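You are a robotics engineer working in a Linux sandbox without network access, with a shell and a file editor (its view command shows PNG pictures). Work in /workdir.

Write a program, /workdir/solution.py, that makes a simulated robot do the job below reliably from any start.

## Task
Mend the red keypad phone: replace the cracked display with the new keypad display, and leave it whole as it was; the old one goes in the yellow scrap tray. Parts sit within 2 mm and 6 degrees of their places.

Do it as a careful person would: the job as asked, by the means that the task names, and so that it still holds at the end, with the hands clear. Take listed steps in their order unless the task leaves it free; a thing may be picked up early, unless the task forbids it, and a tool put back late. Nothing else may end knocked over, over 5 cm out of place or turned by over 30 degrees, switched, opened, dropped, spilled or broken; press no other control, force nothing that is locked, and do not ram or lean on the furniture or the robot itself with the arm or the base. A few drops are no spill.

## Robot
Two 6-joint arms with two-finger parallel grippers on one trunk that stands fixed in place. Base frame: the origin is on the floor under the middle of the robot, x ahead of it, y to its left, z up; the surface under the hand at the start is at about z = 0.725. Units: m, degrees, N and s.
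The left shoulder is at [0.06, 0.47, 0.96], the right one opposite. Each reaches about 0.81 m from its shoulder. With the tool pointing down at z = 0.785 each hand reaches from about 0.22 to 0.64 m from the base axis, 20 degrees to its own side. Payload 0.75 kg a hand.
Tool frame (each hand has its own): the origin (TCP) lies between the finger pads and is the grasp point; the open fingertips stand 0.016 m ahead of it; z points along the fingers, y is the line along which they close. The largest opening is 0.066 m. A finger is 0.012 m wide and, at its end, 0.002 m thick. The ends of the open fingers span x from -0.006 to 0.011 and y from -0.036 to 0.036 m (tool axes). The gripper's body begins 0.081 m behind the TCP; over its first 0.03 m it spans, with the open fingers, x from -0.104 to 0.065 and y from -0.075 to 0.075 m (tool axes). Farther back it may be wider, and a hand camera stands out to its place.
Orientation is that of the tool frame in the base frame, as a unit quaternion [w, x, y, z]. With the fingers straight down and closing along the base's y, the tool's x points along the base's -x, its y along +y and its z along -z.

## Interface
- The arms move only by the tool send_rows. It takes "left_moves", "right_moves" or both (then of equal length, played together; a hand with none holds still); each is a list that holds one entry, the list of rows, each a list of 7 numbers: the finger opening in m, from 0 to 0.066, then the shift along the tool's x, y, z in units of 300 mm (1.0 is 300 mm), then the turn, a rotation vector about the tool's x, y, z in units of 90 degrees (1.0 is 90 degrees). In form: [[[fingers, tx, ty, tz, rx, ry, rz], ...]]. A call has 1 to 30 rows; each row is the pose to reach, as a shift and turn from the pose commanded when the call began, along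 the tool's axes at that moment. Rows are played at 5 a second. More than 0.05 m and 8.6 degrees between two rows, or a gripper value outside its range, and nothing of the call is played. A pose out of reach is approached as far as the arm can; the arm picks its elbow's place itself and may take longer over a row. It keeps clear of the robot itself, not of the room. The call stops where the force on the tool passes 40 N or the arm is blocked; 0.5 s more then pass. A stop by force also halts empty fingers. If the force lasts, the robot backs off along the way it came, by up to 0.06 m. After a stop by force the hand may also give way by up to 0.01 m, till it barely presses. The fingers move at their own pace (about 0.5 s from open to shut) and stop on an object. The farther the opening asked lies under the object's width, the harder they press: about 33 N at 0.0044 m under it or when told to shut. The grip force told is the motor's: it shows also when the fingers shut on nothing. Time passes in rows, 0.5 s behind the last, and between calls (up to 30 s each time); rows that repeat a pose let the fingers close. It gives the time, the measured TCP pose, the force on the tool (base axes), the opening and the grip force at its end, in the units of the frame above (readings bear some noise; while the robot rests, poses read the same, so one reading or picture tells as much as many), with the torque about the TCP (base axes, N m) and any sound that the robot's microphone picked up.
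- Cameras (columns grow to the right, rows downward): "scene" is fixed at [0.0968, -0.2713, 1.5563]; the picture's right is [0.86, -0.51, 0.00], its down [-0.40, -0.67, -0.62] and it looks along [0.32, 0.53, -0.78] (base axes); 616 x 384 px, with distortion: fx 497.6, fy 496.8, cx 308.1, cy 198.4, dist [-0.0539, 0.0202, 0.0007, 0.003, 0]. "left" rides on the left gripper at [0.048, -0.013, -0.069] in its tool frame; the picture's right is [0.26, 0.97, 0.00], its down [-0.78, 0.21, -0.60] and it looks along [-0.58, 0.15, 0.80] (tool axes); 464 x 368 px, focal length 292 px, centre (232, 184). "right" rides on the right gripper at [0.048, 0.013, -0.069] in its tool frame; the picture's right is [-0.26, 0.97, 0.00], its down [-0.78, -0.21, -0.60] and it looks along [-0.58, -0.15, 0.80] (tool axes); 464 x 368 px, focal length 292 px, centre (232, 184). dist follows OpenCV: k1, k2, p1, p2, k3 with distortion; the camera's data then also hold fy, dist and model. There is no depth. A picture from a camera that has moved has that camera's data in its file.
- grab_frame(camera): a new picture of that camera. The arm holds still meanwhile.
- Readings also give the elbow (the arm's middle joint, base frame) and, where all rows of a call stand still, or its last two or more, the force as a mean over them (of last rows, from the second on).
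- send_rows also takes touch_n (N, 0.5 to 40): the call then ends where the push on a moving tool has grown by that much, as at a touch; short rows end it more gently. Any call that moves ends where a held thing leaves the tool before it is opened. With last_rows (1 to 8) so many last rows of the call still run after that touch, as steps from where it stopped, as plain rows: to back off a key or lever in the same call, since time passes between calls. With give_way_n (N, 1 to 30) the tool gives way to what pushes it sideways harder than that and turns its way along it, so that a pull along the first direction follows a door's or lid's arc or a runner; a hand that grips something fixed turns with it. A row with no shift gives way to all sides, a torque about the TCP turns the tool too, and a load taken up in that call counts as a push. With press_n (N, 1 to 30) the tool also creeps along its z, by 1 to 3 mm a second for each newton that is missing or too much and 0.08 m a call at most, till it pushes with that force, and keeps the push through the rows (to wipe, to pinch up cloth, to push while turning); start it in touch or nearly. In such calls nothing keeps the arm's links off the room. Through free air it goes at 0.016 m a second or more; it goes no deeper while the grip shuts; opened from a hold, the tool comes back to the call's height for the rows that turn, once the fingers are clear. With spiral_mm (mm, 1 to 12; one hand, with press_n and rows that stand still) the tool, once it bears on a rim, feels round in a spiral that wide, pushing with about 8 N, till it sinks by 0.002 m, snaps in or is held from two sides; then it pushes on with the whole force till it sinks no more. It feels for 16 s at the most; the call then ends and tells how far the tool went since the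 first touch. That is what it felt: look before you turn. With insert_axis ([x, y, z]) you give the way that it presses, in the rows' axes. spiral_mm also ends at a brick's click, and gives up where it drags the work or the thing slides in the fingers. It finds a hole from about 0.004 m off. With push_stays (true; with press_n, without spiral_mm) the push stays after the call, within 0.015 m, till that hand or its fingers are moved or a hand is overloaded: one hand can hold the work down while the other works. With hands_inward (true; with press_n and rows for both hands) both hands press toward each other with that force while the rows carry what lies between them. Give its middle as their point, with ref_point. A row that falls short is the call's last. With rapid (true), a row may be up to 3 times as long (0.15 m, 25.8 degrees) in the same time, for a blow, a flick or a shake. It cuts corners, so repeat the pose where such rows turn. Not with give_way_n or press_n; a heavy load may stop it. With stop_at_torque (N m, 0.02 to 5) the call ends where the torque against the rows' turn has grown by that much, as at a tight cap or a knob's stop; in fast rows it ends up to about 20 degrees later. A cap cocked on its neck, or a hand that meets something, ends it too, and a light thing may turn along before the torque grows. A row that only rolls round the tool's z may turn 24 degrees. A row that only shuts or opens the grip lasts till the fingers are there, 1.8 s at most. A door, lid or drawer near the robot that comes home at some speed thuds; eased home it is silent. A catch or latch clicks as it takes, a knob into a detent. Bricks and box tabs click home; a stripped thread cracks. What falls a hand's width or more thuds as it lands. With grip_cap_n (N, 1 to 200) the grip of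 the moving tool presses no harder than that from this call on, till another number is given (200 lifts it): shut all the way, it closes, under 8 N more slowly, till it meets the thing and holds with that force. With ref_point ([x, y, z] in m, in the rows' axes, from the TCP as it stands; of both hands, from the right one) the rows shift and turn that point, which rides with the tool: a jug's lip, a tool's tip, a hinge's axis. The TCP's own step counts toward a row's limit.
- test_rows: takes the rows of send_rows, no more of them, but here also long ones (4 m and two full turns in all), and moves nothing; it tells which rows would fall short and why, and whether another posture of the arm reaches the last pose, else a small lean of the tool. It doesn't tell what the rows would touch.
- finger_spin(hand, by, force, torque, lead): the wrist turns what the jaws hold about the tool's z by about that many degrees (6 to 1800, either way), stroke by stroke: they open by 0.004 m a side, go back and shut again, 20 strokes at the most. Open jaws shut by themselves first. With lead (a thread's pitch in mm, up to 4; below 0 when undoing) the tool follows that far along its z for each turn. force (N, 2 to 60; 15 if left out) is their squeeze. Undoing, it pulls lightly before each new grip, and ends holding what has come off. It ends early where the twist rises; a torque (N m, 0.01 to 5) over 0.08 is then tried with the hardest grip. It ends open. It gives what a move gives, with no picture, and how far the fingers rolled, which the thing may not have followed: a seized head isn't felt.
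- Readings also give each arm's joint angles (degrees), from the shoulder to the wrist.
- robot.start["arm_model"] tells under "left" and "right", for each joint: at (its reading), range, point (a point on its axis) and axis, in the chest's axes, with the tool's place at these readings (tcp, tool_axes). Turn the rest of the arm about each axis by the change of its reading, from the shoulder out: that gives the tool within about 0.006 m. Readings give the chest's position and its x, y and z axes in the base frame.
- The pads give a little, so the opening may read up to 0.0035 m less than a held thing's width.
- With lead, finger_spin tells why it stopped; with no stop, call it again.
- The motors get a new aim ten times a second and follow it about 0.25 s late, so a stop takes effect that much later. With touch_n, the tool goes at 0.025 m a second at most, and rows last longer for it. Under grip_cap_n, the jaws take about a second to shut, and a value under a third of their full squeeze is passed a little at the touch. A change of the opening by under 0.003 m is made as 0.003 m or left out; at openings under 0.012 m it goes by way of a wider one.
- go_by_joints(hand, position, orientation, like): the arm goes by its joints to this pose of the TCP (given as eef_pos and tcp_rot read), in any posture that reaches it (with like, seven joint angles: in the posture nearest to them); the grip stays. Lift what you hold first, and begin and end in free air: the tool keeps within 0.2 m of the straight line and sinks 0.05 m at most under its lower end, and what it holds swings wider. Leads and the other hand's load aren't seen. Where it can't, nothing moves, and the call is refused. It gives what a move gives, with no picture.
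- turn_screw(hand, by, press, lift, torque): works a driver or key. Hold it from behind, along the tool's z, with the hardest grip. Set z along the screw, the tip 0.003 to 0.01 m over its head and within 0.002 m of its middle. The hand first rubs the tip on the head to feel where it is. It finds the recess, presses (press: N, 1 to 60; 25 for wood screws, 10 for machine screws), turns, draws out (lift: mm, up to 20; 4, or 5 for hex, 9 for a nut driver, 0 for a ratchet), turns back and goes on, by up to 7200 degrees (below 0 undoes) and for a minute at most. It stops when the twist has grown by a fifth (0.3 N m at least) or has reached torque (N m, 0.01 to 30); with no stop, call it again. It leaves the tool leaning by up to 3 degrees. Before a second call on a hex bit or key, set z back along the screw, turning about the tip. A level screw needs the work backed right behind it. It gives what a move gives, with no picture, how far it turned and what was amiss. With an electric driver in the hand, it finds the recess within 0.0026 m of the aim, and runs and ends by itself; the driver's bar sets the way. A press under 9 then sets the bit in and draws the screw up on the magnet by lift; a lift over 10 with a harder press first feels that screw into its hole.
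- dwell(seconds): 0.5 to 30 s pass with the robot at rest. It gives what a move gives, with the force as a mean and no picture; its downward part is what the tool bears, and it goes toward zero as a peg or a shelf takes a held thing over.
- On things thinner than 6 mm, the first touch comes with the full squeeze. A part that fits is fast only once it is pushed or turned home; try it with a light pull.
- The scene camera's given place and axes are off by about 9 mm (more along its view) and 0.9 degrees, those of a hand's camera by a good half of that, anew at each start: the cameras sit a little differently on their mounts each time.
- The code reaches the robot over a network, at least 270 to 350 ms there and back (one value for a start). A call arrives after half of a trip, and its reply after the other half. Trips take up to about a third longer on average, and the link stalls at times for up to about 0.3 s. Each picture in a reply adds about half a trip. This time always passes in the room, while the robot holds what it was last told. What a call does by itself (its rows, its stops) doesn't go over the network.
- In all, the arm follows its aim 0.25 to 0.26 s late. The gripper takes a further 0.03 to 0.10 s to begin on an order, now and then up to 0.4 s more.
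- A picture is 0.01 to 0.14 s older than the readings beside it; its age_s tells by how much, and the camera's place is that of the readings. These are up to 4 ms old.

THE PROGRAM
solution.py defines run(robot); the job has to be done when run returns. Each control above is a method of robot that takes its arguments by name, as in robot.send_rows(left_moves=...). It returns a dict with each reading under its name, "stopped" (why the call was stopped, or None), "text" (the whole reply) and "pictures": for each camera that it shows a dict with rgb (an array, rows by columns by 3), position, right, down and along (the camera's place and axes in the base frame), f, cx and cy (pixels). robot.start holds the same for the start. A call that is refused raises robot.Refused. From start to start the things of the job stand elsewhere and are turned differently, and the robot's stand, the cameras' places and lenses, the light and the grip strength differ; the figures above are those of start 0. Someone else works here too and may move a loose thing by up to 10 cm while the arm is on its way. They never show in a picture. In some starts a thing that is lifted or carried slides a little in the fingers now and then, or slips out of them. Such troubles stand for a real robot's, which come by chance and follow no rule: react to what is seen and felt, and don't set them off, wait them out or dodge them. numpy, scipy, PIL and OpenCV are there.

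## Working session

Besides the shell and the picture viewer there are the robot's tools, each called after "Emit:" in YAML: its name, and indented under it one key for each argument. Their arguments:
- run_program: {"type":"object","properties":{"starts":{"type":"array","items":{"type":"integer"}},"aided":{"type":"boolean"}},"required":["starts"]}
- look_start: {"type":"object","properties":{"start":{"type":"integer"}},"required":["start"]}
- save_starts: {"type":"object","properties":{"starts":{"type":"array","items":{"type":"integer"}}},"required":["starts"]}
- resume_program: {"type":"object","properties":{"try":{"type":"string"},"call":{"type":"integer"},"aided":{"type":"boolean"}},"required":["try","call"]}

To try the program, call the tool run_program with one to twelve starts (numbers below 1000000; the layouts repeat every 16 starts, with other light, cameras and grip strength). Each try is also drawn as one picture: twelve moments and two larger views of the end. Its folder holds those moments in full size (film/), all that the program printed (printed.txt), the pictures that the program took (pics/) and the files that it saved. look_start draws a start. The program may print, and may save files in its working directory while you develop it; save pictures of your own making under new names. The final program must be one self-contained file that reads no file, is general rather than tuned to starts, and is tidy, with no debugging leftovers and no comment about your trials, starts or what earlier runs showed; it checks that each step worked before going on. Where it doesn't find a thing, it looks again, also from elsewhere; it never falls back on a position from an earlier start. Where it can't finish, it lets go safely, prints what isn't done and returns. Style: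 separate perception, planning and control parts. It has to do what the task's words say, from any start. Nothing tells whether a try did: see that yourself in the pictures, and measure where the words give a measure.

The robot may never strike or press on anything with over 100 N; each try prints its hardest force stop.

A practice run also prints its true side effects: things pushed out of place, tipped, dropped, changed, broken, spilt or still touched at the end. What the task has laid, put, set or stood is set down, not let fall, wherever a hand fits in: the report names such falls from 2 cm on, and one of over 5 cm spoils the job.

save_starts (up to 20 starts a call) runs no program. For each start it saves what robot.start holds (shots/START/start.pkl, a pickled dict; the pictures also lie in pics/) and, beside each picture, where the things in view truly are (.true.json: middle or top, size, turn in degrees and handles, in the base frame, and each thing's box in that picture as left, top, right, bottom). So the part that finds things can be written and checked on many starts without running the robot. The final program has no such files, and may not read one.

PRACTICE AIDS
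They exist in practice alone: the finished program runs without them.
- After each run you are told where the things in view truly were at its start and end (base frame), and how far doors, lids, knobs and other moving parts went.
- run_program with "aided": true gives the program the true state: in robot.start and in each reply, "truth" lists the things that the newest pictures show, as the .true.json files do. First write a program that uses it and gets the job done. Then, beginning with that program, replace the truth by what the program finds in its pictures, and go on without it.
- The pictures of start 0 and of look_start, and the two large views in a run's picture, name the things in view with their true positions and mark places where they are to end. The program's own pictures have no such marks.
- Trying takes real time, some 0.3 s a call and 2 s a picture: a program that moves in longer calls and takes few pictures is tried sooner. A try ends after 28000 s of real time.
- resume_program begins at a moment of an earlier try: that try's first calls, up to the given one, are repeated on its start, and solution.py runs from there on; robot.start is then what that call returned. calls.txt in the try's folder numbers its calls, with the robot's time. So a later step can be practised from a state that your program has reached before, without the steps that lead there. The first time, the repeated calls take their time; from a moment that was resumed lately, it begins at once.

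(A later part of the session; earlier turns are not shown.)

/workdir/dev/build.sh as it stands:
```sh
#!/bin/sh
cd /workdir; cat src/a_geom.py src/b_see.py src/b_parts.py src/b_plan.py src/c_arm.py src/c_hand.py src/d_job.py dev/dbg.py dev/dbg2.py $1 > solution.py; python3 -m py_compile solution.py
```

View /workdir/runs/082_start203/film.png

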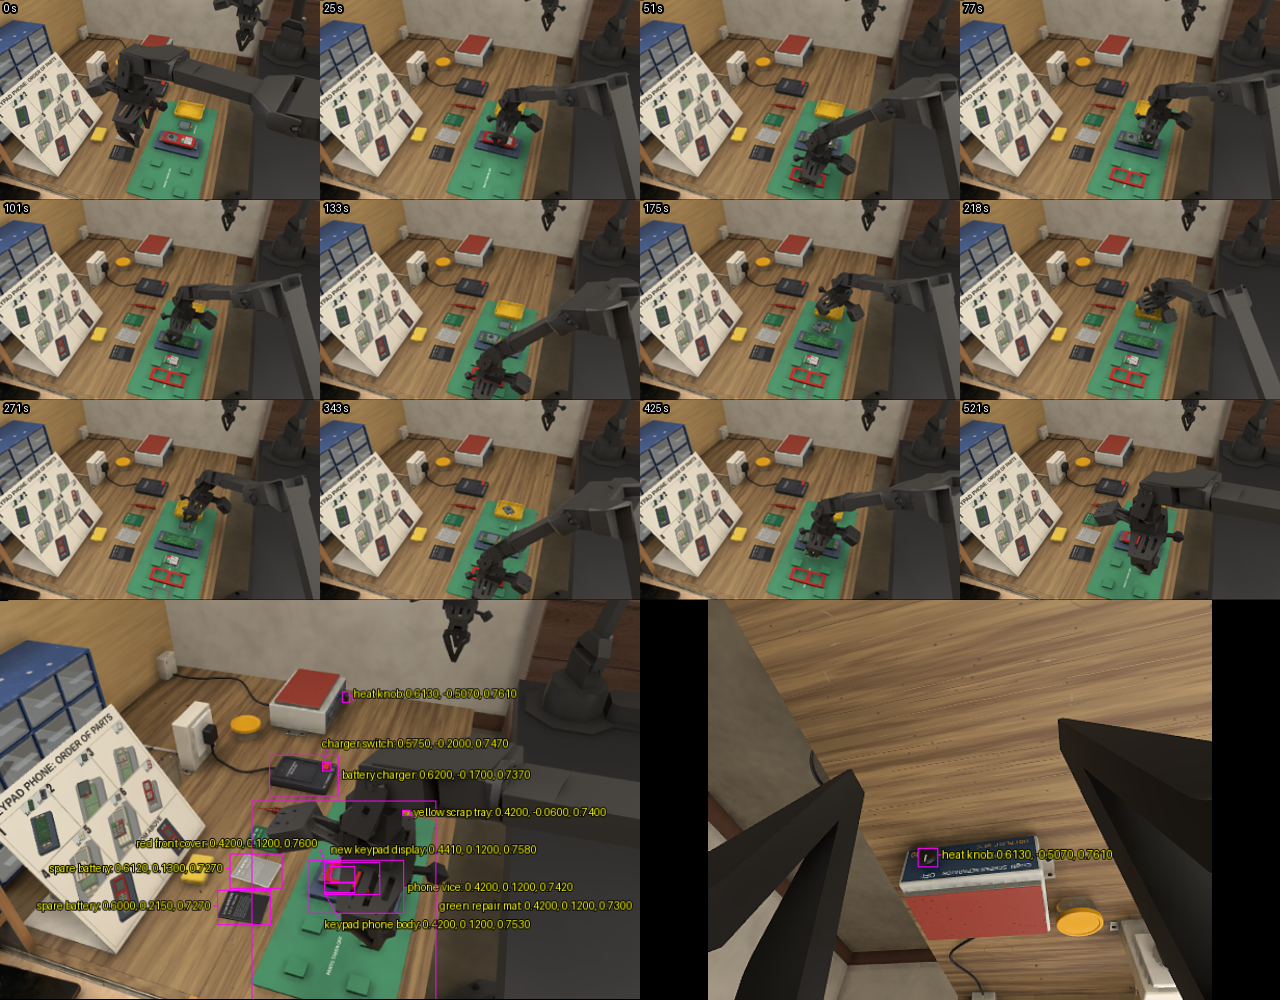

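```bash
cd /workdir; dev/build.sh dev/m0.py
```

```text
(no output)
```

Emit:
run_program:
  starts: [212,213,214,215,216,217,218,219,220,221,222,228]
  aided: true

```text
start 212: the program ran to its end; ended at 518 s after 345 calls; force stops 0; side effects: none; picture: runs/083_start212/film.png
truly, at the start (base frame, m): new keypad display middle [0.317, -0.075, 0.738], turned -90.0 degrees; grey keypad middle [0.293, 0.02, 0.763], turned -90.0 degrees; keypad phone body middle [0.32, 0.02, 0.753], turned -90.0 degrees; steel display bezel middle [0.342, 0.02, 0.76], turned -90.0 degrees; red front cover middle [0.32, 0.02, 0.76], turned -90.0 degrees; cracked display middle [0.342, 0.02, 0.758], turned -90.0 degrees; scrap top [0.332, -0.166, 0.733], turned -81.0 degrees; yellow scrap tray middle [0.332, -0.166, 0.74], turned -81.0 degrees; charger switch middle [0.475, -0.3, 0.747], turned to -12.0 degrees (shut -12.0, open 12.0); phone vice middle [0.32, 0.02, 0.742], turned -90.0 degrees; green repair mat middle [0.32, 0.02, 0.73], turned -90.0 degrees; battery charger middle [0.52, -0.27, 0.737], turned -90.0 degrees; red screwdriver middle [0.52, -0.137, 0.732], turned -86.0 degrees; spare battery middle [0.5, 0.115, 0.727], turned -84.0 degrees; spare battery middle [0.512, 0.03, 0.727], turned -93.0 degrees; spare battery middle [0.524, -0.055, 0.727], turned -88.0 degrees
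truly, at the end (base frame, m): new keypad display middle [0.341, 0.02, 0.758], turned -90.0 degrees; grey keypad middle [0.292, 0.02, 0.763], turned -91.0 degrees; keypad phone body middle [0.32, 0.02, 0.753], turned -90.0 degrees; steel display bezel middle [0.341, 0.02, 0.76], turned -90.0 degrees; red front cover middle [0.32, 0.02, 0.76], turned -90.0 degrees; cracked display middle [0.33, -0.165, 0.735], turned -93.0 degrees; scrap top [0.332, -0.166, 0.733], turned -80.0 degrees; charger switch middle [0.475, -0.3, 0.747], turned to -12.0 degrees (shut -12.0, open 12.0); battery charger middle [0.52, -0.27, 0.737], turned -90.0 degrees; yellow scrap tray middle [0.332, -0.166, 0.74], turned -80.0 degrees; stand rest middle [0.603, 0.442, 0.764], turned to 0.0 degrees (shut -15.0, open 30.0); heat knob middle [0.513, -0.607, 0.761], turned to 0.0 degrees (shut 0.0, open 120.0); cleaning brush middle [0.58, 0.525, 0.735], turned -136.0 degrees; phone stand middle [0.622, 0.43, 0.74], turned -152.0 degrees; red screwdriver middle [0.52, -0.137, 0.732], turned -86.0 degrees; green circuit board middle [0.606, 0.509, 0.726], turned -103.0 degrees
truly, parts that move: charger switch turns from -12 (shut) to 12 (open) degrees: -12 at the start, -12 to -12 on the way, -12 at the end; heat knob turns from 0 (shut) to 120 (open) degrees: 0 at the start, 0 to 0 on the way, 0 at the end; stand rest turns from -15 (shut) to 30 (open) degrees: 0 at the start, 0 to 0 on the way, 0 at the end

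start 213: the program ran to its end; ended at 500 s after 349 calls; force stops 0; side effects: none; picture: runs/083_start213/film.png
truly, at the start (base frame, m): new keypad display middle [0.367, 0.025, 0.738], turned -90.0 degrees; grey keypad middle [0.342, 0.12, 0.763], turned -90.0 degrees; keypad phone body middle [0.37, 0.12, 0.753], turned -90.0 degrees; red front cover middle [0.37, 0.12, 0.76], turned -90.0 degrees; cracked display middle [0.391, 0.12, 0.758], turned -90.0 degrees; scrap top [0.37, -0.06, 0.733], turned -90.0 degrees; yellow scrap tray middle [0.37, -0.06, 0.74], turned -90.0 degrees; phone vice middle [0.37, 0.12, 0.742], turned -90.0 degrees; spare battery middle [0.55, 0.215, 0.727], turned -84.0 degrees; green repair mat middle [0.37, 0.12, 0.73], turned -90.0 degrees; charger switch middle [0.525, -0.2, 0.747], turned to -12.0 degrees (shut -12.0, open 12.0); red screwdriver middle [0.57, -0.037, 0.732], turned -86.0 degrees; battery charger middle [0.57, -0.17, 0.737], turned -90.0 degrees; spare battery middle [0.574, 0.045, 0.727], turned -88.0 degrees; spare battery middle [0.562, 0.13, 0.727], turned -93.0 degrees; yellow cleaning sponge middle [0.665, 0.165, 0.733]
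truly, at the end (base frame, m): new keypad display middle [0.391, 0.121, 0.758], turned -90.0 degrees; grey keypad middle [0.342, 0.12, 0.763], turned -90.0 degrees; keypad phone body middle [0.37, 0.12, 0.753], turned -90.0 degrees; steel display bezel middle [0.391, 0.12, 0.76], turned -90.0 degrees; red front cover middle [0.37, 0.12, 0.76], turned -90.0 degrees; cracked display middle [0.371, -0.06, 0.735], turned -138.0 degrees; scrap top [0.37, -0.06, 0.733], turned -90.0 degrees; heat knob middle [0.563, -0.507, 0.761], turned to 0.0 degrees (shut 0.0, open 120.0); charger switch middle [0.525, -0.2, 0.747], turned to -12.0 degrees (shut -12.0, open 12.0); phone vice middle [0.37, 0.12, 0.742], turned -90.0 degrees; green repair mat middle [0.37, 0.12, 0.73], turned -90.0 degrees; spare battery middle [0.55, 0.215, 0.727], turned -84.0 degrees; battery charger middle [0.57, -0.17, 0.737], turned -90.0 degrees; yellow scrap tray middle [0.37, -0.06, 0.74], turned -90.0 degrees; stand rest middle [0.653, 0.542, 0.764], turned to 0.0 degrees (shut -15.0, open 30.0); spare battery middle [0.562, 0.13, 0.727], turned -93.0 degrees
truly, parts that move: charger switch turns from -12 (shut) to 12 (open) degrees: -12 at the start, -12 to -12 on the way, -12 at the end; stand rest turns from -15 (shut) to 30 (open) degrees: 0 at the start, 0 to 0 on the way, 0 at the end; heat knob turns from 0 (shut) to 120 (open) degrees: 0 at the start, 0 to 0 on the way, 0 at the end
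trouble: a move ended early (stopped in row 7 (left hand): the held thing left the tool; the commanded pose is now the measured one)

start 214: the program ran to its end; ended at 459 s after 318 calls; force stops 0; side effects: none; picture: runs/083_start214/film.png
truly, at the start (base frame, m): new keypad display middle [0.417, -0.025, 0.738], turned -90.0 degrees; grey keypad middle [0.393, 0.07, 0.763], turned -90.0 degrees; keypad phone body middle [0.42, 0.07, 0.753], turned -90.0 degrees; steel display bezel middle [0.442, 0.07, 0.76], turned -90.0 degrees; red front cover middle [0.42, 0.07, 0.76], turned -90.0 degrees; cracked display middle [0.442, 0.07, 0.758], turned -90.0 degrees; scrap top [0.325, -0.052, 0.733], turned 5.0 degrees; yellow scrap tray middle [0.325, -0.052, 0.74], turned 5.0 degrees; phone vice middle [0.42, 0.07, 0.742], turned -90.0 degrees; green repair mat middle [0.42, 0.07, 0.73], turned -90.0 degrees; spare battery middle [0.6, 0.165, 0.727], turned -84.0 degrees; spare battery middle [0.612, 0.08, 0.727], turned -93.0 degrees
truly, at the end (base frame, m): new keypad display middle [0.441, 0.071, 0.758], turned -90.0 degrees; grey keypad middle [0.392, 0.071, 0.763], turned -90.0 degrees; keypad phone body middle [0.419, 0.071, 0.753], turned -90.0 degrees; steel display bezel middle [0.441, 0.071, 0.76], turned -90.0 degrees; red front cover middle [0.419, 0.071, 0.76], turned -90.0 degrees; cracked display middle [0.323, -0.054, 0.735], turned -90.0 degrees; scrap top [0.325, -0.052, 0.733], turned 5.0 degrees; charger switch middle [0.575, -0.25, 0.747], turned to -12.0 degrees (shut -12.0, open 12.0); heat knob middle [0.613, -0.557, 0.761], turned to 0.0 degrees (shut 0.0, open 120.0); phone vice middle [0.419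, 0.071, 0.742], turned -90.0 degrees; green repair mat middle [0.42, 0.07, 0.73], turned -90.0 degrees; battery charger middle [0.62, -0.22, 0.737], turned -90.0 degrees; yellow scrap tray middle [0.325, -0.052, 0.74], turned 5.0 degrees; spare battery middle [0.6, 0.165, 0.727], turned -84.0 degrees; stand rest middle [0.703, 0.492, 0.764], turned to 0.0 degrees (shut -15.0, open 30.0)
truly, parts that move: charger switch turns from -12 (shut) to 12 (open) degrees: -12 at the start, -12 to -12 on the way, -12 at the end; heat knob turns from 0 (shut) to 120 (open) degrees: 0 at the start, 0 to 0 on the way, 0 at the end; stand rest turns from -15 (shut) to 30 (open) degrees: 0 at the start, 0 to 0 on the way, 0 at the end

start 215: the program ran to its end; ended at 407 s after 277 calls; force stops 0; side effects: none; picture: runs/083_start215/film.png
truly, at the start (base frame, m): new keypad display middle [0.368, 0.075, 0.738], turned -90.0 degrees; grey keypad middle [0.343, 0.17, 0.763], turned -90.0 degrees; keypad phone body middle [0.37, 0.17, 0.753], turned -90.0 degrees; steel display bezel middle [0.392, 0.17, 0.76], turned -90.0 degrees; red front cover middle [0.37, 0.17, 0.76], turned -90.0 degrees; cracked display middle [0.392, 0.17, 0.758], turned -90.0 degrees; scrap top [0.37, -0.01, 0.733], turned -90.0 degrees; yellow scrap tray middle [0.37, -0.01, 0.74], turned -90.0 degrees; phone vice middle [0.37, 0.17, 0.742], turned -90.0 degrees; green repair mat middle [0.37, 0.17, 0.73], turned -90.0 degrees; spare battery middle [0.55, 0.265, 0.727], turned -84.0 degrees; spare battery middle [0.562, 0.18, 0.727], turned -93.0 degrees; charger switch middle [0.525, -0.15, 0.747], turned to -12.0 degrees (shut -12.0, open 12.0); red screwdriver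 middle [0.57, 0.013, 0.732], turned -86.0 degrees; battery charger middle [0.57, -0.12, 0.737], turned -90.0 degrees; spare battery middle [0.574, 0.095, 0.727], turned -88.0 degrees
truly, at the end (base frame, m): new keypad display middle [0.391, 0.17, 0.758], turned -90.0 degrees; grey keypad middle [0.342, 0.17, 0.763], turned -90.0 degrees; steel display bezel middle [0.392, 0.17, 0.76], turned -90.0 degrees; red front cover middle [0.37, 0.17, 0.76], turned -90.0 degrees; cracked display middle [0.369, -0.011, 0.735], turned -138.0 degrees; scrap top [0.37, -0.01, 0.733], turned -90.0 degrees; phone vice middle [0.37, 0.17, 0.742], turned -90.0 degrees; heat knob middle [0.563, -0.457, 0.761], turned to 0.0 degrees (shut 0.0, open 120.0); green repair mat middle [0.37, 0.17, 0.73], turned -90.0 degrees; spare battery middle [0.55, 0.265, 0.727], turned -84.0 degrees; charger switch middle [0.525, -0.15, 0.747], turned to -12.0 degrees (shut -12.0, open 12.0); spare battery middle [0.562, 0.18, 0.727], turned -93.0 degrees; battery charger middle [0.57, -0.12, 0.737], turned -90.0 degrees; stand rest middle [0.653, 0.592, 0.764], turned to 0.0 degrees (shut -15.0, open 30.0); yellow cleaning sponge middle [0.665, 0.215, 0.733]; yellow scrap tray middle [0.37, -0.01, 0.74], turned -90.0 degrees
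truly, parts that move: charger switch turns from -12 (shut) to 12 (open) degrees: -12 at the start, -12 to -12 on the way, -12 at the end; heat knob turns from 0 (shut) to 120 (open) degrees: 0 at the start, 0 to 0 on the way, 0 at the end; stand rest turns from -15 (shut) to 30 (open) degrees: 0 at the start, 0 to 0 on the way, 0 at the end
trouble: a move ended early (stopped in row 13 (left hand): the held thing left the tool; the commanded pose is now the measured one)

start 216: the program ran to its end; ended at 471 s after 340 calls; force stops 0; side effects: none; picture: runs/083_start216/film.png
truly, at the start (base frame, m): new keypad display middle [0.367, -0.125, 0.738], turned -90.0 degrees; grey keypad middle [0.342, -0.03, 0.763], turned -90.0 degrees; keypad phone body middle [0.37, -0.03, 0.753], turned -90.0 degrees; steel display bezel middle [0.391, -0.03, 0.76], turned -90.0 degrees; red front cover middle [0.37, -0.03, 0.76], turned -90.0 degrees; cracked display middle [0.391, -0.03, 0.758], turned -90.0 degrees; phone vice middle [0.37, -0.03, 0.742], turned -90.0 degrees; green repair mat middle [0.37, -0.03, 0.73], turned -90.0 degrees; charger switch middle [0.525, -0.35, 0.747], turned to -12.0 degrees (shut -12.0, open 12.0); battery charger middle [0.57, -0.32, 0.737], turned -90.0 degrees; spare battery middle [0.55, 0.065, 0.727], turned -84.0 degrees; yellow scrap tray middle [0.37, -0.21, 0.74], turned -90.0 degrees; spare battery middle [0.562, -0.02, 0.727], turned -93.0 degrees; red screwdriver middle [0.57, -0.187, 0.732], turned -86.0 degrees; spare battery middle [0.574, -0.105, 0.727], turned -88.0 degrees; battery charger cord middle [0.729, -0.312, 0.734]
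truly, at the end (base frame, m): new keypad display middle [0.391, -0.03, 0.758], turned -90.0 degrees; grey keypad middle [0.342, -0.03, 0.763], turned -90.0 degrees; steel display bezel middle [0.391, -0.03, 0.76], turned -90.0 degrees; red front cover middle [0.37, -0.03, 0.76], turned -90.0 degrees; cracked display middle [0.371, -0.207, 0.735], turned -150.0 degrees; scrap top [0.37, -0.21, 0.733], turned -90.0 degrees; yellow scrap tray middle [0.37, -0.21, 0.74], turned -90.0 degrees; charger switch middle [0.525, -0.35, 0.747], turned to -12.0 degrees (shut -12.0, open 12.0); battery charger middle [0.57, -0.32, 0.737], turned -90.0 degrees; stand rest middle [0.653, 0.392, 0.764], turned to 0.0 degrees (shut -15.0, open 30.0); red screwdriver middle [0.57, -0.187, 0.732], turned -86.0 degrees; phone stand middle [0.672, 0.38, 0.74], turned -152.0 degrees; phone vice middle [0.37, -0.03, 0.742], turned -90.0 degrees; heat knob middle [0.563, -0.657, 0.761], turned to 0.0 degrees (shut 0.0, open 120.0); green repair mat middle [0.37, -0.03, 0.73], turned -90.0 degrees; spare battery middle [0.574, -0.105, 0.727], turned -88.0 degrees
truly, parts that move: charger switch turns from -12 (shut) to 12 (open) degrees: -12 at the start, -12 to -12 on the way, -12 at the end; stand rest turns from -15 (shut) to 30 (open) degrees: 0 at the start, 0 to 0 on the way, 0 at the end; heat knob turns from 0 (shut) to 120 (open) degrees: 0 at the start, 0 to 0 on the way, 0 at the end

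start 217: the program ran to its end; ended at 569 s after 377 calls; force stops 0; side effects: none; picture: runs/083_start217/film.png
truly, at the start (base frame, m): new keypad display middle [0.467, -0.125, 0.738], turned -90.0 degrees; grey keypad middle [0.442, -0.03, 0.763], turned -90.0 degrees; keypad phone body middle [0.47, -0.03, 0.753], turned -90.0 degrees; steel display bezel middle [0.491, -0.03, 0.76], turned -90.0 degrees; red front cover middle [0.47, -0.03, 0.76], turned -90.0 degrees; cracked display middle [0.491, -0.03, 0.758], turned -90.0 degrees; scrap top [0.47, -0.21, 0.733], turned -90.0 degrees; yellow scrap tray middle [0.47, -0.21, 0.74], turned -90.0 degrees; phone vice middle [0.47, -0.03, 0.742], turned -90.0 degrees; green repair mat middle [0.47, -0.03, 0.73], turned -90.0 degrees; charger switch middle [0.625, -0.35, 0.747], turned to -12.0 degrees (shut -12.0, open 12.0); battery charger middle [0.67, -0.32, 0.737], turned -90.0 degrees; red screwdriver middle [0.67, -0.187, 0.732], turned -86.0 degrees; spare battery middle [0.65, 0.065, 0.727], turned -84.0 degrees; spare battery middle [0.662, -0.02, 0.727], turned -93.0 degrees
truly, at the end (base frame, m): new keypad display middle [0.49, -0.029, 0.758], turned -90.0 degrees; grey keypad middle [0.441, -0.029, 0.763], turned -90.0 degrees; keypad phone body middle [0.469, -0.029, 0.753], turned -90.0 degrees; steel display bezel middle [0.491, -0.029, 0.76], turned -91.0 degrees; red front cover middle [0.469, -0.029, 0.76], turned -90.0 degrees; cracked display middle [0.475, -0.208, 0.735], turned -150.0 degrees; scrap top [0.47, -0.21, 0.733], turned -90.0 degrees; yellow scrap tray middle [0.47, -0.21, 0.74], turned -90.0 degrees; charger switch middle [0.625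, -0.35, 0.747], turned to -12.0 degrees (shut -12.0, open 12.0); battery charger middle [0.67, -0.32, 0.737], turned -90.0 degrees; phone vice middle [0.469, -0.029, 0.742], turned -90.0 degrees; red screwdriver middle [0.67, -0.187, 0.732], turned -86.0 degrees
truly, parts that move: charger switch turns from -12 (shut) to 12 (open) degrees: -12 at the start, -12 to -12 on the way, -12 at the end

start 218: the program ran to its end; ended at 548 s after 358 calls; force stops 0; side effects: none; picture: runs/083_start218/film.png
truly, at the start (base frame, m): new keypad display middle [0.517, 0.025, 0.738], turned -90.0 degrees; grey keypad middle [0.492, 0.12, 0.763], turned -90.0 degrees; keypad phone body middle [0.52, 0.12, 0.753], turned -90.0 degrees; steel display bezel middle [0.541, 0.12, 0.76], turned -90.0 degrees; red front cover middle [0.52, 0.12, 0.76], turned -90.0 degrees; cracked display middle [0.541, 0.12, 0.758], turned -90.0 degrees; scrap top [0.52, -0.06, 0.733], turned -90.0 degrees; phone vice middle [0.52, 0.12, 0.742], turned -90.0 degrees; green repair mat middle [0.52, 0.12, 0.73], turned -90.0 degrees; yellow scrap tray middle [0.52, -0.06, 0.74], turned -90.0 degrees; spare battery middle [0.7, 0.215, 0.727], turned -84.0 degrees
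truly, at the end (base frame, m): new keypad display middle [0.541, 0.12, 0.758], turned -90.0 degrees; grey keypad middle [0.493, 0.12, 0.763], turned -90.0 degrees; steel display bezel middle [0.542, 0.12, 0.76], turned -90.0 degrees; red front cover middle [0.52, 0.12, 0.76], turned -90.0 degrees; phone vice middle [0.52, 0.12, 0.742], turned -90.0 degrees; green repair mat middle [0.521, 0.12, 0.73], turned -90.0 degrees; yellow scrap tray middle [0.52, -0.06, 0.74], turned -90.0 degrees; charger switch middle [0.675, -0.2, 0.747], turned to -12.0 degrees (shut -12.0, open 12.0)
truly, parts that move: charger switch turns from -12 (shut) to 12 (open) degrees: -12 at the start, -12 to -12 on the way, -12 at the end; stand rest turns from -15 (shut) to 30 (open) degrees: 0 at the start, 0 to 0 on the way, 0 at the end
trouble: the cover is not where it was expected

start 219: the program ran to its end; ended at 418 s after 291 calls; force stops 0; side effects: none; picture: runs/083_start219/film.png
truly, at the start (base frame, m): new keypad display middle [0.418, 0.025, 0.738], turned -90.0 degrees; grey keypad middle [0.393, 0.12, 0.763], turned -90.0 degrees; keypad phone body middle [0.42, 0.12, 0.753], turned -90.0 degrees; steel display bezel middle [0.442, 0.12, 0.76], turned -90.0 degrees; red front cover middle [0.42, 0.12, 0.76], turned -90.0 degrees; cracked display middle [0.442, 0.12, 0.758], turned -90.0 degrees; scrap top [0.42, -0.06, 0.733], turned -90.0 degrees; yellow scrap tray middle [0.42, -0.06, 0.74], turned -90.0 degrees; phone vice middle [0.42, 0.12, 0.742], turned -90.0 degrees; green repair mat middle [0.42, 0.12, 0.73], turned -90.0 degrees; spare battery middle [0.6, 0.215, 0.727], turned -84.0 degrees; spare battery middle [0.612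, 0.13, 0.727], turned -93.0 degrees
truly, at the end (base frame, m): new keypad display middle [0.441, 0.12, 0.758], turned -90.0 degrees; grey keypad middle [0.392, 0.12, 0.763], turned -90.0 degrees; keypad phone body middle [0.42, 0.12, 0.753], turned -90.0 degrees; steel display bezel middle [0.441, 0.12, 0.76], turned -90.0 degrees; red front cover middle [0.42, 0.12, 0.76], turned -90.0 degrees; phone vice middle [0.42, 0.12, 0.742], turned -90.0 degrees; green repair mat middle [0.42, 0.12, 0.73], turned -90.0 degrees; heat knob middle [0.613, -0.507, 0.761], turned to 0.0 degrees (shut 0.0, open 120.0); charger switch middle [0.575, -0.2, 0.747], turned to -12.0 degrees (shut -12.0, open 12.0); spare battery middle [0.6, 0.215, 0.727], turned -84.0 degrees; yellow scrap tray middle [0.42, -0.06, 0.74], turned -90.0 degrees; battery charger middle [0.62, -0.17, 0.737], turned -90.0 degrees; spare battery middle [0.612, 0.13, 0.727], turned -93.0 degrees
truly, parts that move: charger switch turns from -12 (shut) to 12 (open) degrees: -12 at the start, -12 to -12 on the way, -12 at the end; stand rest turns from -15 (shut) to 30 (open) degrees: 0 at the start, 0 to 0 on the way, 0 at the end; heat knob turns from 0 (shut) to 120 (open) degrees: 0 at the start, 0 to 0 on the way, 0 at the end

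start 220: the program ran to its end; ended at 434 s after 295 calls; force stops 0; side effects: none; picture: runs/083_start220/film.png
truly, at the start (base frame, m): new keypad display middle [0.417, 0.075, 0.738], turned -90.0 degrees; grey keypad middle [0.392, 0.17, 0.763], turned -90.0 degrees; keypad phone body middle [0.42, 0.17, 0.753], turned -90.0 degrees; steel display bezel middle [0.441, 0.17, 0.76], turned -90.0 degrees; red front cover middle [0.42, 0.17, 0.76], turned -90.0 degrees; cracked display middle [0.441, 0.17, 0.758], turned -90.0 degrees; scrap top [0.42, -0.01, 0.733], turned -90.0 degrees; yellow scrap tray middle [0.42, -0.01, 0.74], turned -90.0 degrees; phone vice middle [0.42, 0.17, 0.742], turned -90.0 degrees; green repair mat middle [0.42, 0.17, 0.73], turned -90.0 degrees; charger switch middle [0.575, -0.15, 0.747], turned to -12.0 degrees (shut -12.0, open 12.0); battery charger middle [0.62, -0.12, 0.737], turned -90.0 degrees; red screwdriver middle [0.62, 0.013, 0.732], turned -86.0 degrees; spare battery middle [0.6, 0.265, 0.727], turned -84.0 degrees; spare battery middle [0.612, 0.18, 0.727], turned -93.0 degrees; spare battery middle [0.624, 0.095, 0.727], turned -88.0 degrees
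truly, at the end (base frame, m): new keypad display middle [0.441, 0.17, 0.758], turned -90.0 degrees; grey keypad middle [0.392, 0.17, 0.763], turned -90.0 degrees; keypad phone body middle [0.42, 0.17, 0.753], turned -90.0 degrees; steel display bezel middle [0.441, 0.17, 0.76], turned -90.0 degrees; red front cover middle [0.42, 0.17, 0.76], turned -90.0 degrees; cracked display middle [0.421, -0.01, 0.735], turned -138.0 degrees; scrap top [0.42, -0.01, 0.733], turned -90.0 degrees; phone vice middle [0.42, 0.17, 0.742], turned -90.0 degrees; green repair mat middle [0.42, 0.17, 0.73], turned -90.0 degrees; heat knob middle [0.613, -0.457, 0.761], turned to 0.0 degrees (shut 0.0, open 120.0); spare battery middle [0.6, 0.265, 0.727], turned -84.0 degrees; charger switch middle [0.575, -0.15, 0.747], turned to -12.0 degrees (shut -12.0, open 12.0); spare battery middle [0.612, 0.18, 0.727], turned -93.0 degrees
truly, parts that move: charger switch turns from -12 (shut) to 12 (open) degrees: -12 at the start, -12 to -12 on the way, -12 at the end; heat knob turns from 0 (shut) to 120 (open) degrees: 0 at the start, 0 to 0 on the way, 0 at the end; stand rest turns from -15 (shut) to 30 (open) degrees: 0 at the start, 0 to 0 on the way, 0 at the end

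start 221: the program ran to its end; ended at 489 s after 337 calls; force stops 0; side effects: none; picture: runs/083_start221/film.png
truly, at the start (base frame, m): new keypad display middle [0.417, -0.125, 0.738], turned -90.0 degrees; grey keypad middle [0.392, -0.03, 0.763], turned -90.0 degrees; keypad phone body middle [0.42, -0.03, 0.753], turned -90.0 degrees; steel display bezel middle [0.441, -0.03, 0.76], turned -90.0 degrees; red front cover middle [0.42, -0.03, 0.76], turned -90.0 degrees; cracked display middle [0.441, -0.03, 0.758], turned -90.0 degrees; yellow scrap tray middle [0.331, -0.156, 0.74], turned -179.0 degrees; phone vice middle [0.42, -0.03, 0.742], turned -90.0 degrees; green repair mat middle [0.42, -0.03, 0.73], turned -90.0 degrees; charger switch middle [0.575, -0.35, 0.747], turned to -12.0 degrees (shut -12.0, open 12.0); red screwdriver middle [0.62, -0.187, 0.732], turned -86.0 degrees; spare battery middle [0.6, 0.065, 0.727], turned -84.0 degrees; battery charger middle [0.62, -0.32, 0.737], turned -90.0 degrees; spare battery middle [0.624, -0.105, 0.727], turned -88.0 degrees; spare battery middle [0.612, -0.02, 0.727], turned -93.0 degrees
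truly, at the end (base frame, m): new keypad display middle [0.441, -0.03, 0.758], turned -90.0 degrees; grey keypad middle [0.392, -0.03, 0.763], turned -90.0 degrees; keypad phone body middle [0.42, -0.03, 0.753], turned -90.0 degrees; steel display bezel middle [0.441, -0.03, 0.76], turned -90.0 degrees; red front cover middle [0.42, -0.03, 0.76], turned -90.0 degrees; cracked display middle [0.332, -0.154, 0.735], turned -155.0 degrees; scrap top [0.331, -0.156, 0.733], turned -179.0 degrees; charger switch middle [0.575, -0.35, 0.747], turned to -12.0 degrees (shut -12.0, open 12.0); yellow scrap tray middle [0.331, -0.156, 0.74], turned -179.0 degrees; battery charger middle [0.62, -0.32, 0.737], turned -90.0 degrees; red screwdriver middle [0.62, -0.187, 0.732], turned -86.0 degrees; stand rest middle [0.703, 0.392, 0.764], turned to 0.0 degrees (shut -15.0, open 30.0); phone vice middle [0.42, -0.03, 0.742], turned -90.0 degrees; cleaning brush middle [0.68, 0.475, 0.735], turned -136.0 degrees; green repair mat middle [0.42, -0.03, 0.73], turned -90.0 degrees
truly, parts that move: charger switch turns from -12 (shut) to 12 (open) degrees: -12 at the start, -12 to -12 on the way, -12 at the end; stand rest turns from -15 (shut) to 30 (open) degrees: 0 at the start, 0 to 0 on the way, 0 at the end
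trouble: no hand can lay the new display aside

start 222: the program ran to its end; ended at 490 s after 338 calls; force stops 0; side effects: none; picture: runs/083_start222/film.png
truly, at the start (base frame, m): new keypad display middle [0.467, -0.025, 0.738], turned -90.0 degrees; grey keypad middle [0.443, 0.07, 0.763], turned -90.0 degrees; keypad phone body middle [0.47, 0.07, 0.753], turned -90.0 degrees; steel display bezel middle [0.492, 0.07, 0.76], turned -90.0 degrees; red front cover middle [0.47, 0.07, 0.76], turned -90.0 degrees; cracked display middle [0.492, 0.07, 0.758], turned -90.0 degrees; scrap top [0.47, -0.11, 0.733], turned -90.0 degrees; phone vice middle [0.47, 0.07, 0.742], turned -90.0 degrees; green repair mat middle [0.47, 0.07, 0.73], turned -90.0 degrees; yellow scrap tray middle [0.47, -0.11, 0.74], turned -90.0 degrees; spare battery middle [0.65, 0.165, 0.727], turned -84.0 degrees; spare battery middle [0.662, 0.08, 0.727], turned -93.0 degrees; charger switch middle [0.625, -0.25, 0.747], turned to -12.0 degrees (shut -12.0, open 12.0); red screwdriver middle [0.67, -0.087, 0.732], turned -86.0 degrees; spare battery middle [0.674, -0.005, 0.727], turned -88.0 degrees; battery charger middle [0.67, -0.22, 0.737], turned -90.0 degrees
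truly, at the end (base frame, m): new keypad display middle [0.491, 0.07, 0.758], turned -90.0 degrees; grey keypad middle [0.442, 0.07, 0.763], turned -90.0 degrees; keypad phone body middle [0.47, 0.07, 0.753], turned -90.0 degrees; steel display bezel middle [0.491, 0.07, 0.76], turned -90.0 degrees; red front cover middle [0.47, 0.07, 0.76], turned -90.0 degrees; cracked display middle [0.473, -0.115, 0.735], turned -139.0 degrees; scrap top [0.47, -0.11, 0.733], turned -90.0 degrees; yellow scrap tray middle [0.47, -0.11, 0.74], turned -90.0 degrees; charger switch middle [0.625, -0.25, 0.747], turned to -12.0 degrees (shut -12.0, open 12.0); phone vice middle [0.47, 0.07, 0.742], turned -90.0 degrees; green repair mat middle [0.47, 0.07, 0.73], turned -90.0 degrees; heat knob middle [0.663, -0.557, 0.761], turned to 0.0 degrees (shut 0.0, open 120.0); battery charger middle [0.67, -0.22, 0.737], turned -90.0 degrees
truly, parts that move: charger switch turns from -12 (shut) to 12 (open) degrees: -12 at the start, -12 to -12 on the way, -12 at the end; stand rest turns from -15 (shut) to 30 (open) degrees: 0 at the start, 0 to 0 on the way, 0 at the end; heat knob turns from 0 (shut) to 120 (open) degrees: 0 at the start, 0 to 0 on the way, 0 at the end

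start 228: the program ran to its end; ended at 436 s after 300 calls; force stops 0; side effects: none; picture: runs/083_start228/film.png
truly, at the start (base frame, m): new keypad display middle [0.317, -0.075, 0.738], turned -90.0 degrees; grey keypad middle [0.293, 0.02, 0.763], turned -90.0 degrees; keypad phone body middle [0.32, 0.02, 0.753], turned -90.0 degrees; steel display bezel middle [0.342, 0.02, 0.76], turned -90.0 degrees; red front cover middle [0.32, 0.02, 0.76], turned -90.0 degrees; cracked display middle [0.342, 0.02, 0.758], turned -90.0 degrees; scrap top [0.332, -0.166, 0.733], turned -81.0 degrees; phone vice middle [0.32, 0.02, 0.742], turned -90.0 degrees; green repair mat middle [0.32, 0.02, 0.73], turned -90.0 degrees; yellow scrap tray middle [0.332, -0.166, 0.74], turned -81.0 degrees; spare battery middle [0.5, 0.115, 0.727], turned -84.0 degrees; spare battery middle [0.512, 0.03, 0.727], turned -93.0 degrees; spare battery middle [0.524, -0.055, 0.727], turned -88.0 degrees; charger switch middle [0.475, -0.3, 0.747], turned to -12.0 degrees (shut -12.0, open 12.0); red screwdriver middle [0.52, -0.137, 0.732], turned -86.0 degrees; yellow cleaning sponge middle [0.615, 0.065, 0.733]
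truly, at the end (base frame, m): new keypad display middle [0.341, 0.02, 0.758], turned -90.0 degrees; grey keypad middle [0.292, 0.02, 0.763], turned -90.0 degrees; steel display bezel middle [0.341, 0.02, 0.76], turned -91.0 degrees; red front cover middle [0.32, 0.02, 0.76], turned -91.0 degrees; charger switch middle [0.475, -0.3, 0.747], turned to -12.0 degrees (shut -12.0, open 12.0); battery charger middle [0.52, -0.27, 0.737], turned -90.0 degrees; yellow scrap tray middle [0.332, -0.166, 0.74], turned -81.0 degrees; heat knob middle [0.513, -0.607, 0.761], turned to 0.0 degrees (shut 0.0, open 120.0); red screwdriver middle [0.52, -0.137, 0.732], turned -86.0 degrees; spare battery middle [0.5, 0.115, 0.727], turned -84.0 degrees; warranty card middle [0.687, 0.389, 0.725], turned -117.0 degrees; phone vice middle [0.32, 0.02, 0.742], turned -90.0 degrees; green repair mat middle [0.32, 0.02, 0.73], turned -90.0 degrees; battery charger cord middle [0.679, -0.262, 0.734]; tub lid middle [0.72, -0.4, 0.756], turned -90.0 degrees
truly, parts that move: charger switch turns from -12 (shut) to 12 (open) degrees: -12 at the start, -12 to -12 on the way, -12 at the end; heat knob turns from 0 (shut) to 120 (open) degrees: 0 at the start, 0 to 0 on the way, 0 at the end
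```

```bash
cd /workdir; for s in 218 221; do echo == $s; grep -n -B14 -A8 TROUBLE runs/083_start$s/log.txt | cut -c1-200; done; grep -h END runs/083_*/log.txt
```

```text
== 218
237-    v073 keypad  off [-0.11  0.35  1.07  0.17  2.28 -0.28] 0.88 126 / 1.00 108 dpred [ 0.02 -0.11 -0.01]
238-        grasp [-0.3   0.08  2.46  0.44 -7.51 -0.09] op 37.3 F [-4.8  3.   3.1]
239-      tilted [ 1.75  2.17 -0.11  0.31]
240-    v074 keypad  off [ 0.44  0.09  0.11 -0.18 -0.9  -0.24] 0.97 141 / 1.00 109 dpred [-0.2   0.07  0.13]
241-        grasp [-0.37  0.1   2.53  0.62 -6.55 -0.14] op 37.3 F [ 2.4 -4.7  1.2]
242-      flat [-0.28 -0.09  0.25  0.44]
243-        rise [ 1.07 -1.22  0.21 -0.12  0.01 -0.02]
244-    v075 keypad  off [ 0.51  0.07  0.15 -0.38 -0.45 -0.36] 0.96 175 / 1.00 156 dpred [ 0.17  0.02 -0.08]
245-      released [-0.01  0.05  0.18  0.24] flush [ 0.12 -0.19  0.26 -0.05]
246-STEP 9 fit cover call 280 t 426.4
247-PLAN fitting cover left pinch 0 lean 12 z 3.5 op 59 [0. 0. 0.] cost 0.1 spare [143, 64, 59] clear [185, 183, 186] swing [24, 37, 37]
248-        travel [ 1.09  0.66 -0.84  0.04 -0.22 -0.22]
249-      SIDES 0.39 0.40 -0.01
250-    v076 cover NOT SEEN 0.41 124
251:TROUBLE the cover is not where it was expected
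252-      truth new keypad display [0.541, 0.12, 0.758] -90.0 0
253-      truth white key board [0.493, 0.12, 0.759] -90.0 0
254-      truth grey keypad [0.493, 0.12, 0.763] -90.0 0
255-      truth keypad phone body [0.52, 0.12, 0.753] -90.0 0
256-      truth steel display bezel [0.541, 0.12, 0.76] -90.0 0
257-      truth red front cover [0.553, 0.267, 0.733] -89.0 0
258-      truth cracked display [0.524, -0.064, 0.735] -126.0 0
259-      truth phone vice [0.52, 0.12, 0.742] -90.0 0
== 221
102-    v026 cracked off [-0.26  0.15 12.27  0.13  0.45  0.07] 0.84 123 / 0.99 172 dpred [-0.19 -0.22 -0.12]
103-        grasp [ 0.45 -0.01  3.87  0.09 -9.54 -0.22] op 35.0 F [ 1.5  1.2 -0.1]
104-        rise [ 0.39  0.42 -2.06 -0.11  0.1  -0.16]
105-        travel [ 0.3   1.27 -0.35  0.21 -0.11  0.1 ]
106-    v027 cracked at [ -90.3  -124.5    45.81    2.66   -2.32  -76.86] 0.80 117
107-        grasp [ 0.5  -0.05  3.69  0.04 -9.18 -0.16] op 35.0 F [1.1 1.  0.4]
108-    v028 scrap t at [ -88.9  -126.     -0.63    0.49   -0.8   -88.88] 1.00 117
109-        settle 0 [-1.   -1.43 -0.46 -0.17  0.18  0.14]
110-        down [0.03 0.48 0.79 0.05 0.09 0.19] [ 0.  -2.2  3.8]
111-        rise [-0.21 -0.62 -0.64 -0.08  0.1  -0.08]
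112-    v029 cracked at [ -87.3  -126.07    4.72   -0.24   -0.3   -64.63] 0.88 165
113-    v030 scrap t at [ -88.98 -126.12   -0.52    0.11   -0.49  -88.83] 1.00 130
114-STEP 6 fit new display call 139 t 201.3
115-        rise [-0.67 -0.89 -0.35 -0.2   0.15  0.03]
116:TROUBLE no hand can lay the new display aside
117-      truth new keypad display [0.418, -0.125, 0.738] -90.0 0
118-      truth grey keypad [0.491, -0.108, 0.736] -90.0 0
119-      truth keypad phone body [0.42, -0.03, 0.753] -90.0 0
120-      truth red front cover [0.451, -0.181, 0.733] -90.0 0
121-      truth cracked display [0.332, -0.154, 0.735] -155.0 0
122-      truth yellow scrap tray [0.331, -0.156, 0.74] -179.0 0
123-      truth phone vice [0.42, -0.03, 0.742] -90.0 0
124-STEP 7 fit new display call 140 t 204.2
END DONE calls 345 real 418
END DONE calls 349 real 386
END DONE calls 318 real 352
END DONE calls 277 real 327
END DONE calls 340 real 377
END DONE calls 377 real 410
END DONE calls 358 real 428
END DONE calls 291 real 330
END DONE calls 295 real 343
END DONE calls 337 real 383
END DONE calls 338 real 354
END DONE calls 300 real 337
```

```bash
cd /workdir && sed -n 124,150p runs/083_start221/log.txt | cut -c1-200; grep -n "cover" runs/083_start218/log.txt | sed -n 1,40p | cut -c1-200; grep -E "PLAN" runs/083_start221/log.txt | cut -c1-170; ls runs/083_start218/v07[6-9]*.jpg
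```

```text
STEP 7 fit new display call 140 t 204.2
USE right
        travel [-0.79  0.51 -0.04 -0.03 -0.   -0.2 ]
   bench [ 0.17  0.18 -0.02  0.06 -0.24 -0.06] 1.00 265 [68, 68, 265, 265, 265]
        travel [ 2.45 -0.27  0.43  0.22 -0.09  0.12]
   spot v032 new display edges False 5 (array([ -0., -95.,   8.,  -0.,   1.,   0.]), '1.00 1.00')
   TRUE new keypad display [ -2. -95.   9.] yaw 0.0 tilt 0
PLAN fitting new display right pinch 0 lean 15 z 3.6 op 47 [24.  0.  0.] cost 0.7 spare [148, 59, 53] clear [86, 111, 115] swing [43, 48, 48]
        travel [ 0.49  0.92  1.31  0.27 -0.11 -0.2 ]
    v033 new dis at [ -0.47 -96.28   8.    -0.38   0.86  -0.13] 1.00 187
    v034 new dis at [ -0.51 -95.6    8.14  -0.4    0.64  -0.06] 1.00 187
        settle 0 [-0.48 -0.61 -0.18 -0.11  0.09 -0.06]
    v035 new dis at [ -0.31 -95.1    7.98  -0.44   0.55  -0.02] 1.00 187
        settle 0 [-1.29 -0.75 -0.7  -0.2   0.33 -0.22]
        settle 1 [-0.35 -0.47  0.05 -0.26  0.11  0.24]
    v036 new dis at [ -0.51 -95.46   7.88  -0.53   0.65  -0.12] 1.00 187
        before [ -0.19  -0.15   3.71   0.31 -15.55   0.3 ]
        lift [-0.16 -0.12 12.84 -0.04  0.07 -0.06] [-0.9 -0.2  0. ]
    v037 new dis at [ -0.23 -94.42  21.16  -0.39   0.4    0.43] 1.00 145
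        grasp [  0.49  -0.01   3.92   0.52 -15.55  -0.27] op 34.8 F [-0.9 -0.2  0. ]
        rise [-0.76 -0.43 -0.65 -0.07  0.15 -0.11]
        travel [-1.33  0.33  2.93 -0.09 -0.08  0.19]
    v038 new dis off [-2.94  0.47 22.42  0.07  2.69  0.16] 0.90 131 / 1.00 176 dpred [-0.03  0.15  0.14]
        grasp [  0.49  -0.     3.87   0.35 -15.53  -0.28] op 34.8 F [-3.  -3.9 -0.2]
    v039 new dis off [-2.56 -1.04 10.39 -0.47  3.25 -0.13] 0.97 142 / 1.00 181 dpred [0.13 0.19 0.06]
        grasp [  0.48  -0.     3.93   0.55 -15.64  -0.23] op 34.8 F [-2.1 -3.8  0.2]
        settle 0 [-0.55 -1.43  0.74 -0.22  0.15 -0.17]
16:STEP 2 take_off cover call 9 t 14.5
17:PLAN parking cover left pinch 0 lean 12 z 3.5 op 66 [  0. 143.   0.] cost 5.8 spare [62, 62, 56, 138] clear [184, 184, 186, 188] swing [35, 35, 35, 22]
19:    v005 cover off [-0.13  0.1   0.23 -0.16 -0.14  0.04] 0.99 250 / 1.00 120 dpred [ 0.96 -0.75  0.55]
21:    v006 cover off [-0.17  0.13  0.15 -0.27 -0.12  0.02] 0.99 242 / 1.00 115 dpred [-0.28  0.83 -0.24]
23:    v007 cover off [-0.13  0.08  0.15 -0.25 -0.1   0.03] 1.00 242 / 1.00 100 dpred [-0.1   0.01 -0.17]
27:    v008 cover off [-0.01  0.05 12.89 -0.23 -0.05 -0.42] 0.91 204 / 1.00 36 dpred [ 0.42 -0.23  0.22]
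31:    v009 cover at [ -0.19 145.28  44.67  -0.09   0.19   0.14] 0.92 205
37:    v010 cover at [  0.63 143.1    0.51  -0.06   0.03   0.  ] 0.94 236
246:STEP 9 fit cover call 280 t 426.4
247:PLAN fitting cover left pinch 0 lean 12 z 3.5 op 59 [0. 0. 0.] cost 0.1 spare [143, 64, 59] clear [185, 183, 186] swing [24, 37, 37]
250:    v076 cover NOT SEEN 0.41 124
251:TROUBLE the cover is not where it was expected
257:      truth red front cover [0.553, 0.267, 0.733] -89.0 0
261:STEP 10 fit cover call 282 t 430.2
266:   spot v078 cover edges False 1 (array([ 32., 146.,   1.,  -0.,   0.,   1.]), '1.00 0.92')
267:   TRUE red front cover [ 33. 147.   4.] yaw 1.0 tilt 0
268:PLAN fitting cover left pinch 0 lean 18 z 4.0 op 59 [0. 0. 0.] cost 1.6 spare [134, 80, 75] clear [210, 176, 179] swing [22, 37, 37]
270:    v079 cover at [ 32.65 146.34   0.52  -0.15  -0.16   0.69] 0.98 264
271:    v080 cover at [ 32.77 146.24   0.35  -0.17  -0.3    0.75] 0.94 236
273:    v081 cover at [ 32.21 146.56   0.29  -0.15  -0.04   0.87] 0.94 232
282:    v082 cover at [ 33.65 146.19   0.06  -0.16  -0.19   0.7 ] 0.93 225
285:    v083 cover at [ 35.34 145.03  12.25  -0.15  -0.26   0.7 ] 0.93 209
289:    v084 cover off [-0.84 -2.25 19.63 -0.15  1.87  0.04] 0.90 203 / 1.00 24 dpred [-0.52  0.29  0.45]
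291:    v085 cover off [ 2.05  0.46 11.78  0.05  1.84  0.17] 0.95 214 / 1.00 73 dpred [-0.81  0.37  0.4 ]
295:    v086 cover off [1.44 0.08 5.76 0.34 2.03 0.  ] 0.91 205 / 1.00 71 dpred [ 0.01 -0.2  -0.11]
297:    v087 cover off [-0.59  0.25  1.44 -0.19  0.43  0.16] 0.93 208 / 1.00 70 dpred [-0.07  0.19 -0.2 ]
300:    v088 cover off [-0.53 -0.24  1.18 -0.06 -0.48 -0.37] 1.00 222 / 1.00 71 dpred [ 0.26 -0.06  0.06]
304:    v089 cover off [-0.03  0.16  1.47 -0.05 -0.23 -0.32] 1.00 248 / 1.00 96 dpred [-0.57  0.5  -0.25]
313:    v090 cover off [ 0.02 -0.06  0.26  0.1  -0.11 -0.1 ] 1.00 250 / 1.00 77 dpred [ 0.87 -0.81  0.35]
PLAN parking cover right pinch 0 lean 9 z 3.3 op 66 [  30. -152.    0.] cost 18.6 spare [60, 60, 55, 145] clear [93, 93, 96, 126] swing [49, 49, 49, 34]
PLAN parking keypad with the key board right pinch 0 lean 9 z 2.9 op 56 [ 70. -77.   0.] cost 9.0 spare [76, 76, 70, 69] clear [65, 65, 70, 164] swing [52, 52, 52, 39]
PLAN parking bezel right pinch 0 lean 27 z 2.5 op 59 [ 0. 78.  0.] cost 20.7 spare [83, 83, 77, 26] clear [99, 99, 102, 76] swing [48, 48, 48, 55]
PLAN scrapping cracked display right pinch 0 lean 9 z 3.1 op 54 [ -90.61 -125.82  -76.89] cost 8.4 spare [46, 178] clear [118, 21] swing [48, 126]
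PLAN fitting new display right pinch 0 lean 15 z 3.6 op 47 [24.  0.  0.] cost 0.7 spare [148, 59, 53] clear [86, 111, 115] swing [43, 48, 48]
PLAN fitting bezel right pinch 0 lean 27 z 2.5 op 52 [24.  0.  0.] cost 17.1 spare [26, 83, 78] clear [76, 100, 102] swing [55, 48, 48]
PLAN fitting keypad with the key board right pinch 0 lean 9 z 2.9 op 49 [-29.5   0.    0. ] cost 0.0 spare [72, 78, 72] clear [163, 64, 69] swing [40, 52, 52]
PLAN fitting cover right pinch 0 lean 9 z 3.3 op 59 [0. 0. 0.] cost 0.0 spare [149, 61, 57] clear [123, 94, 97] swing [36, 50, 50]
runs/083_start218/v076.jpg
runs/083_start218/v077.jpg
runs/083_start218/v078.jpg
runs/083_start218/v079.jpg
```

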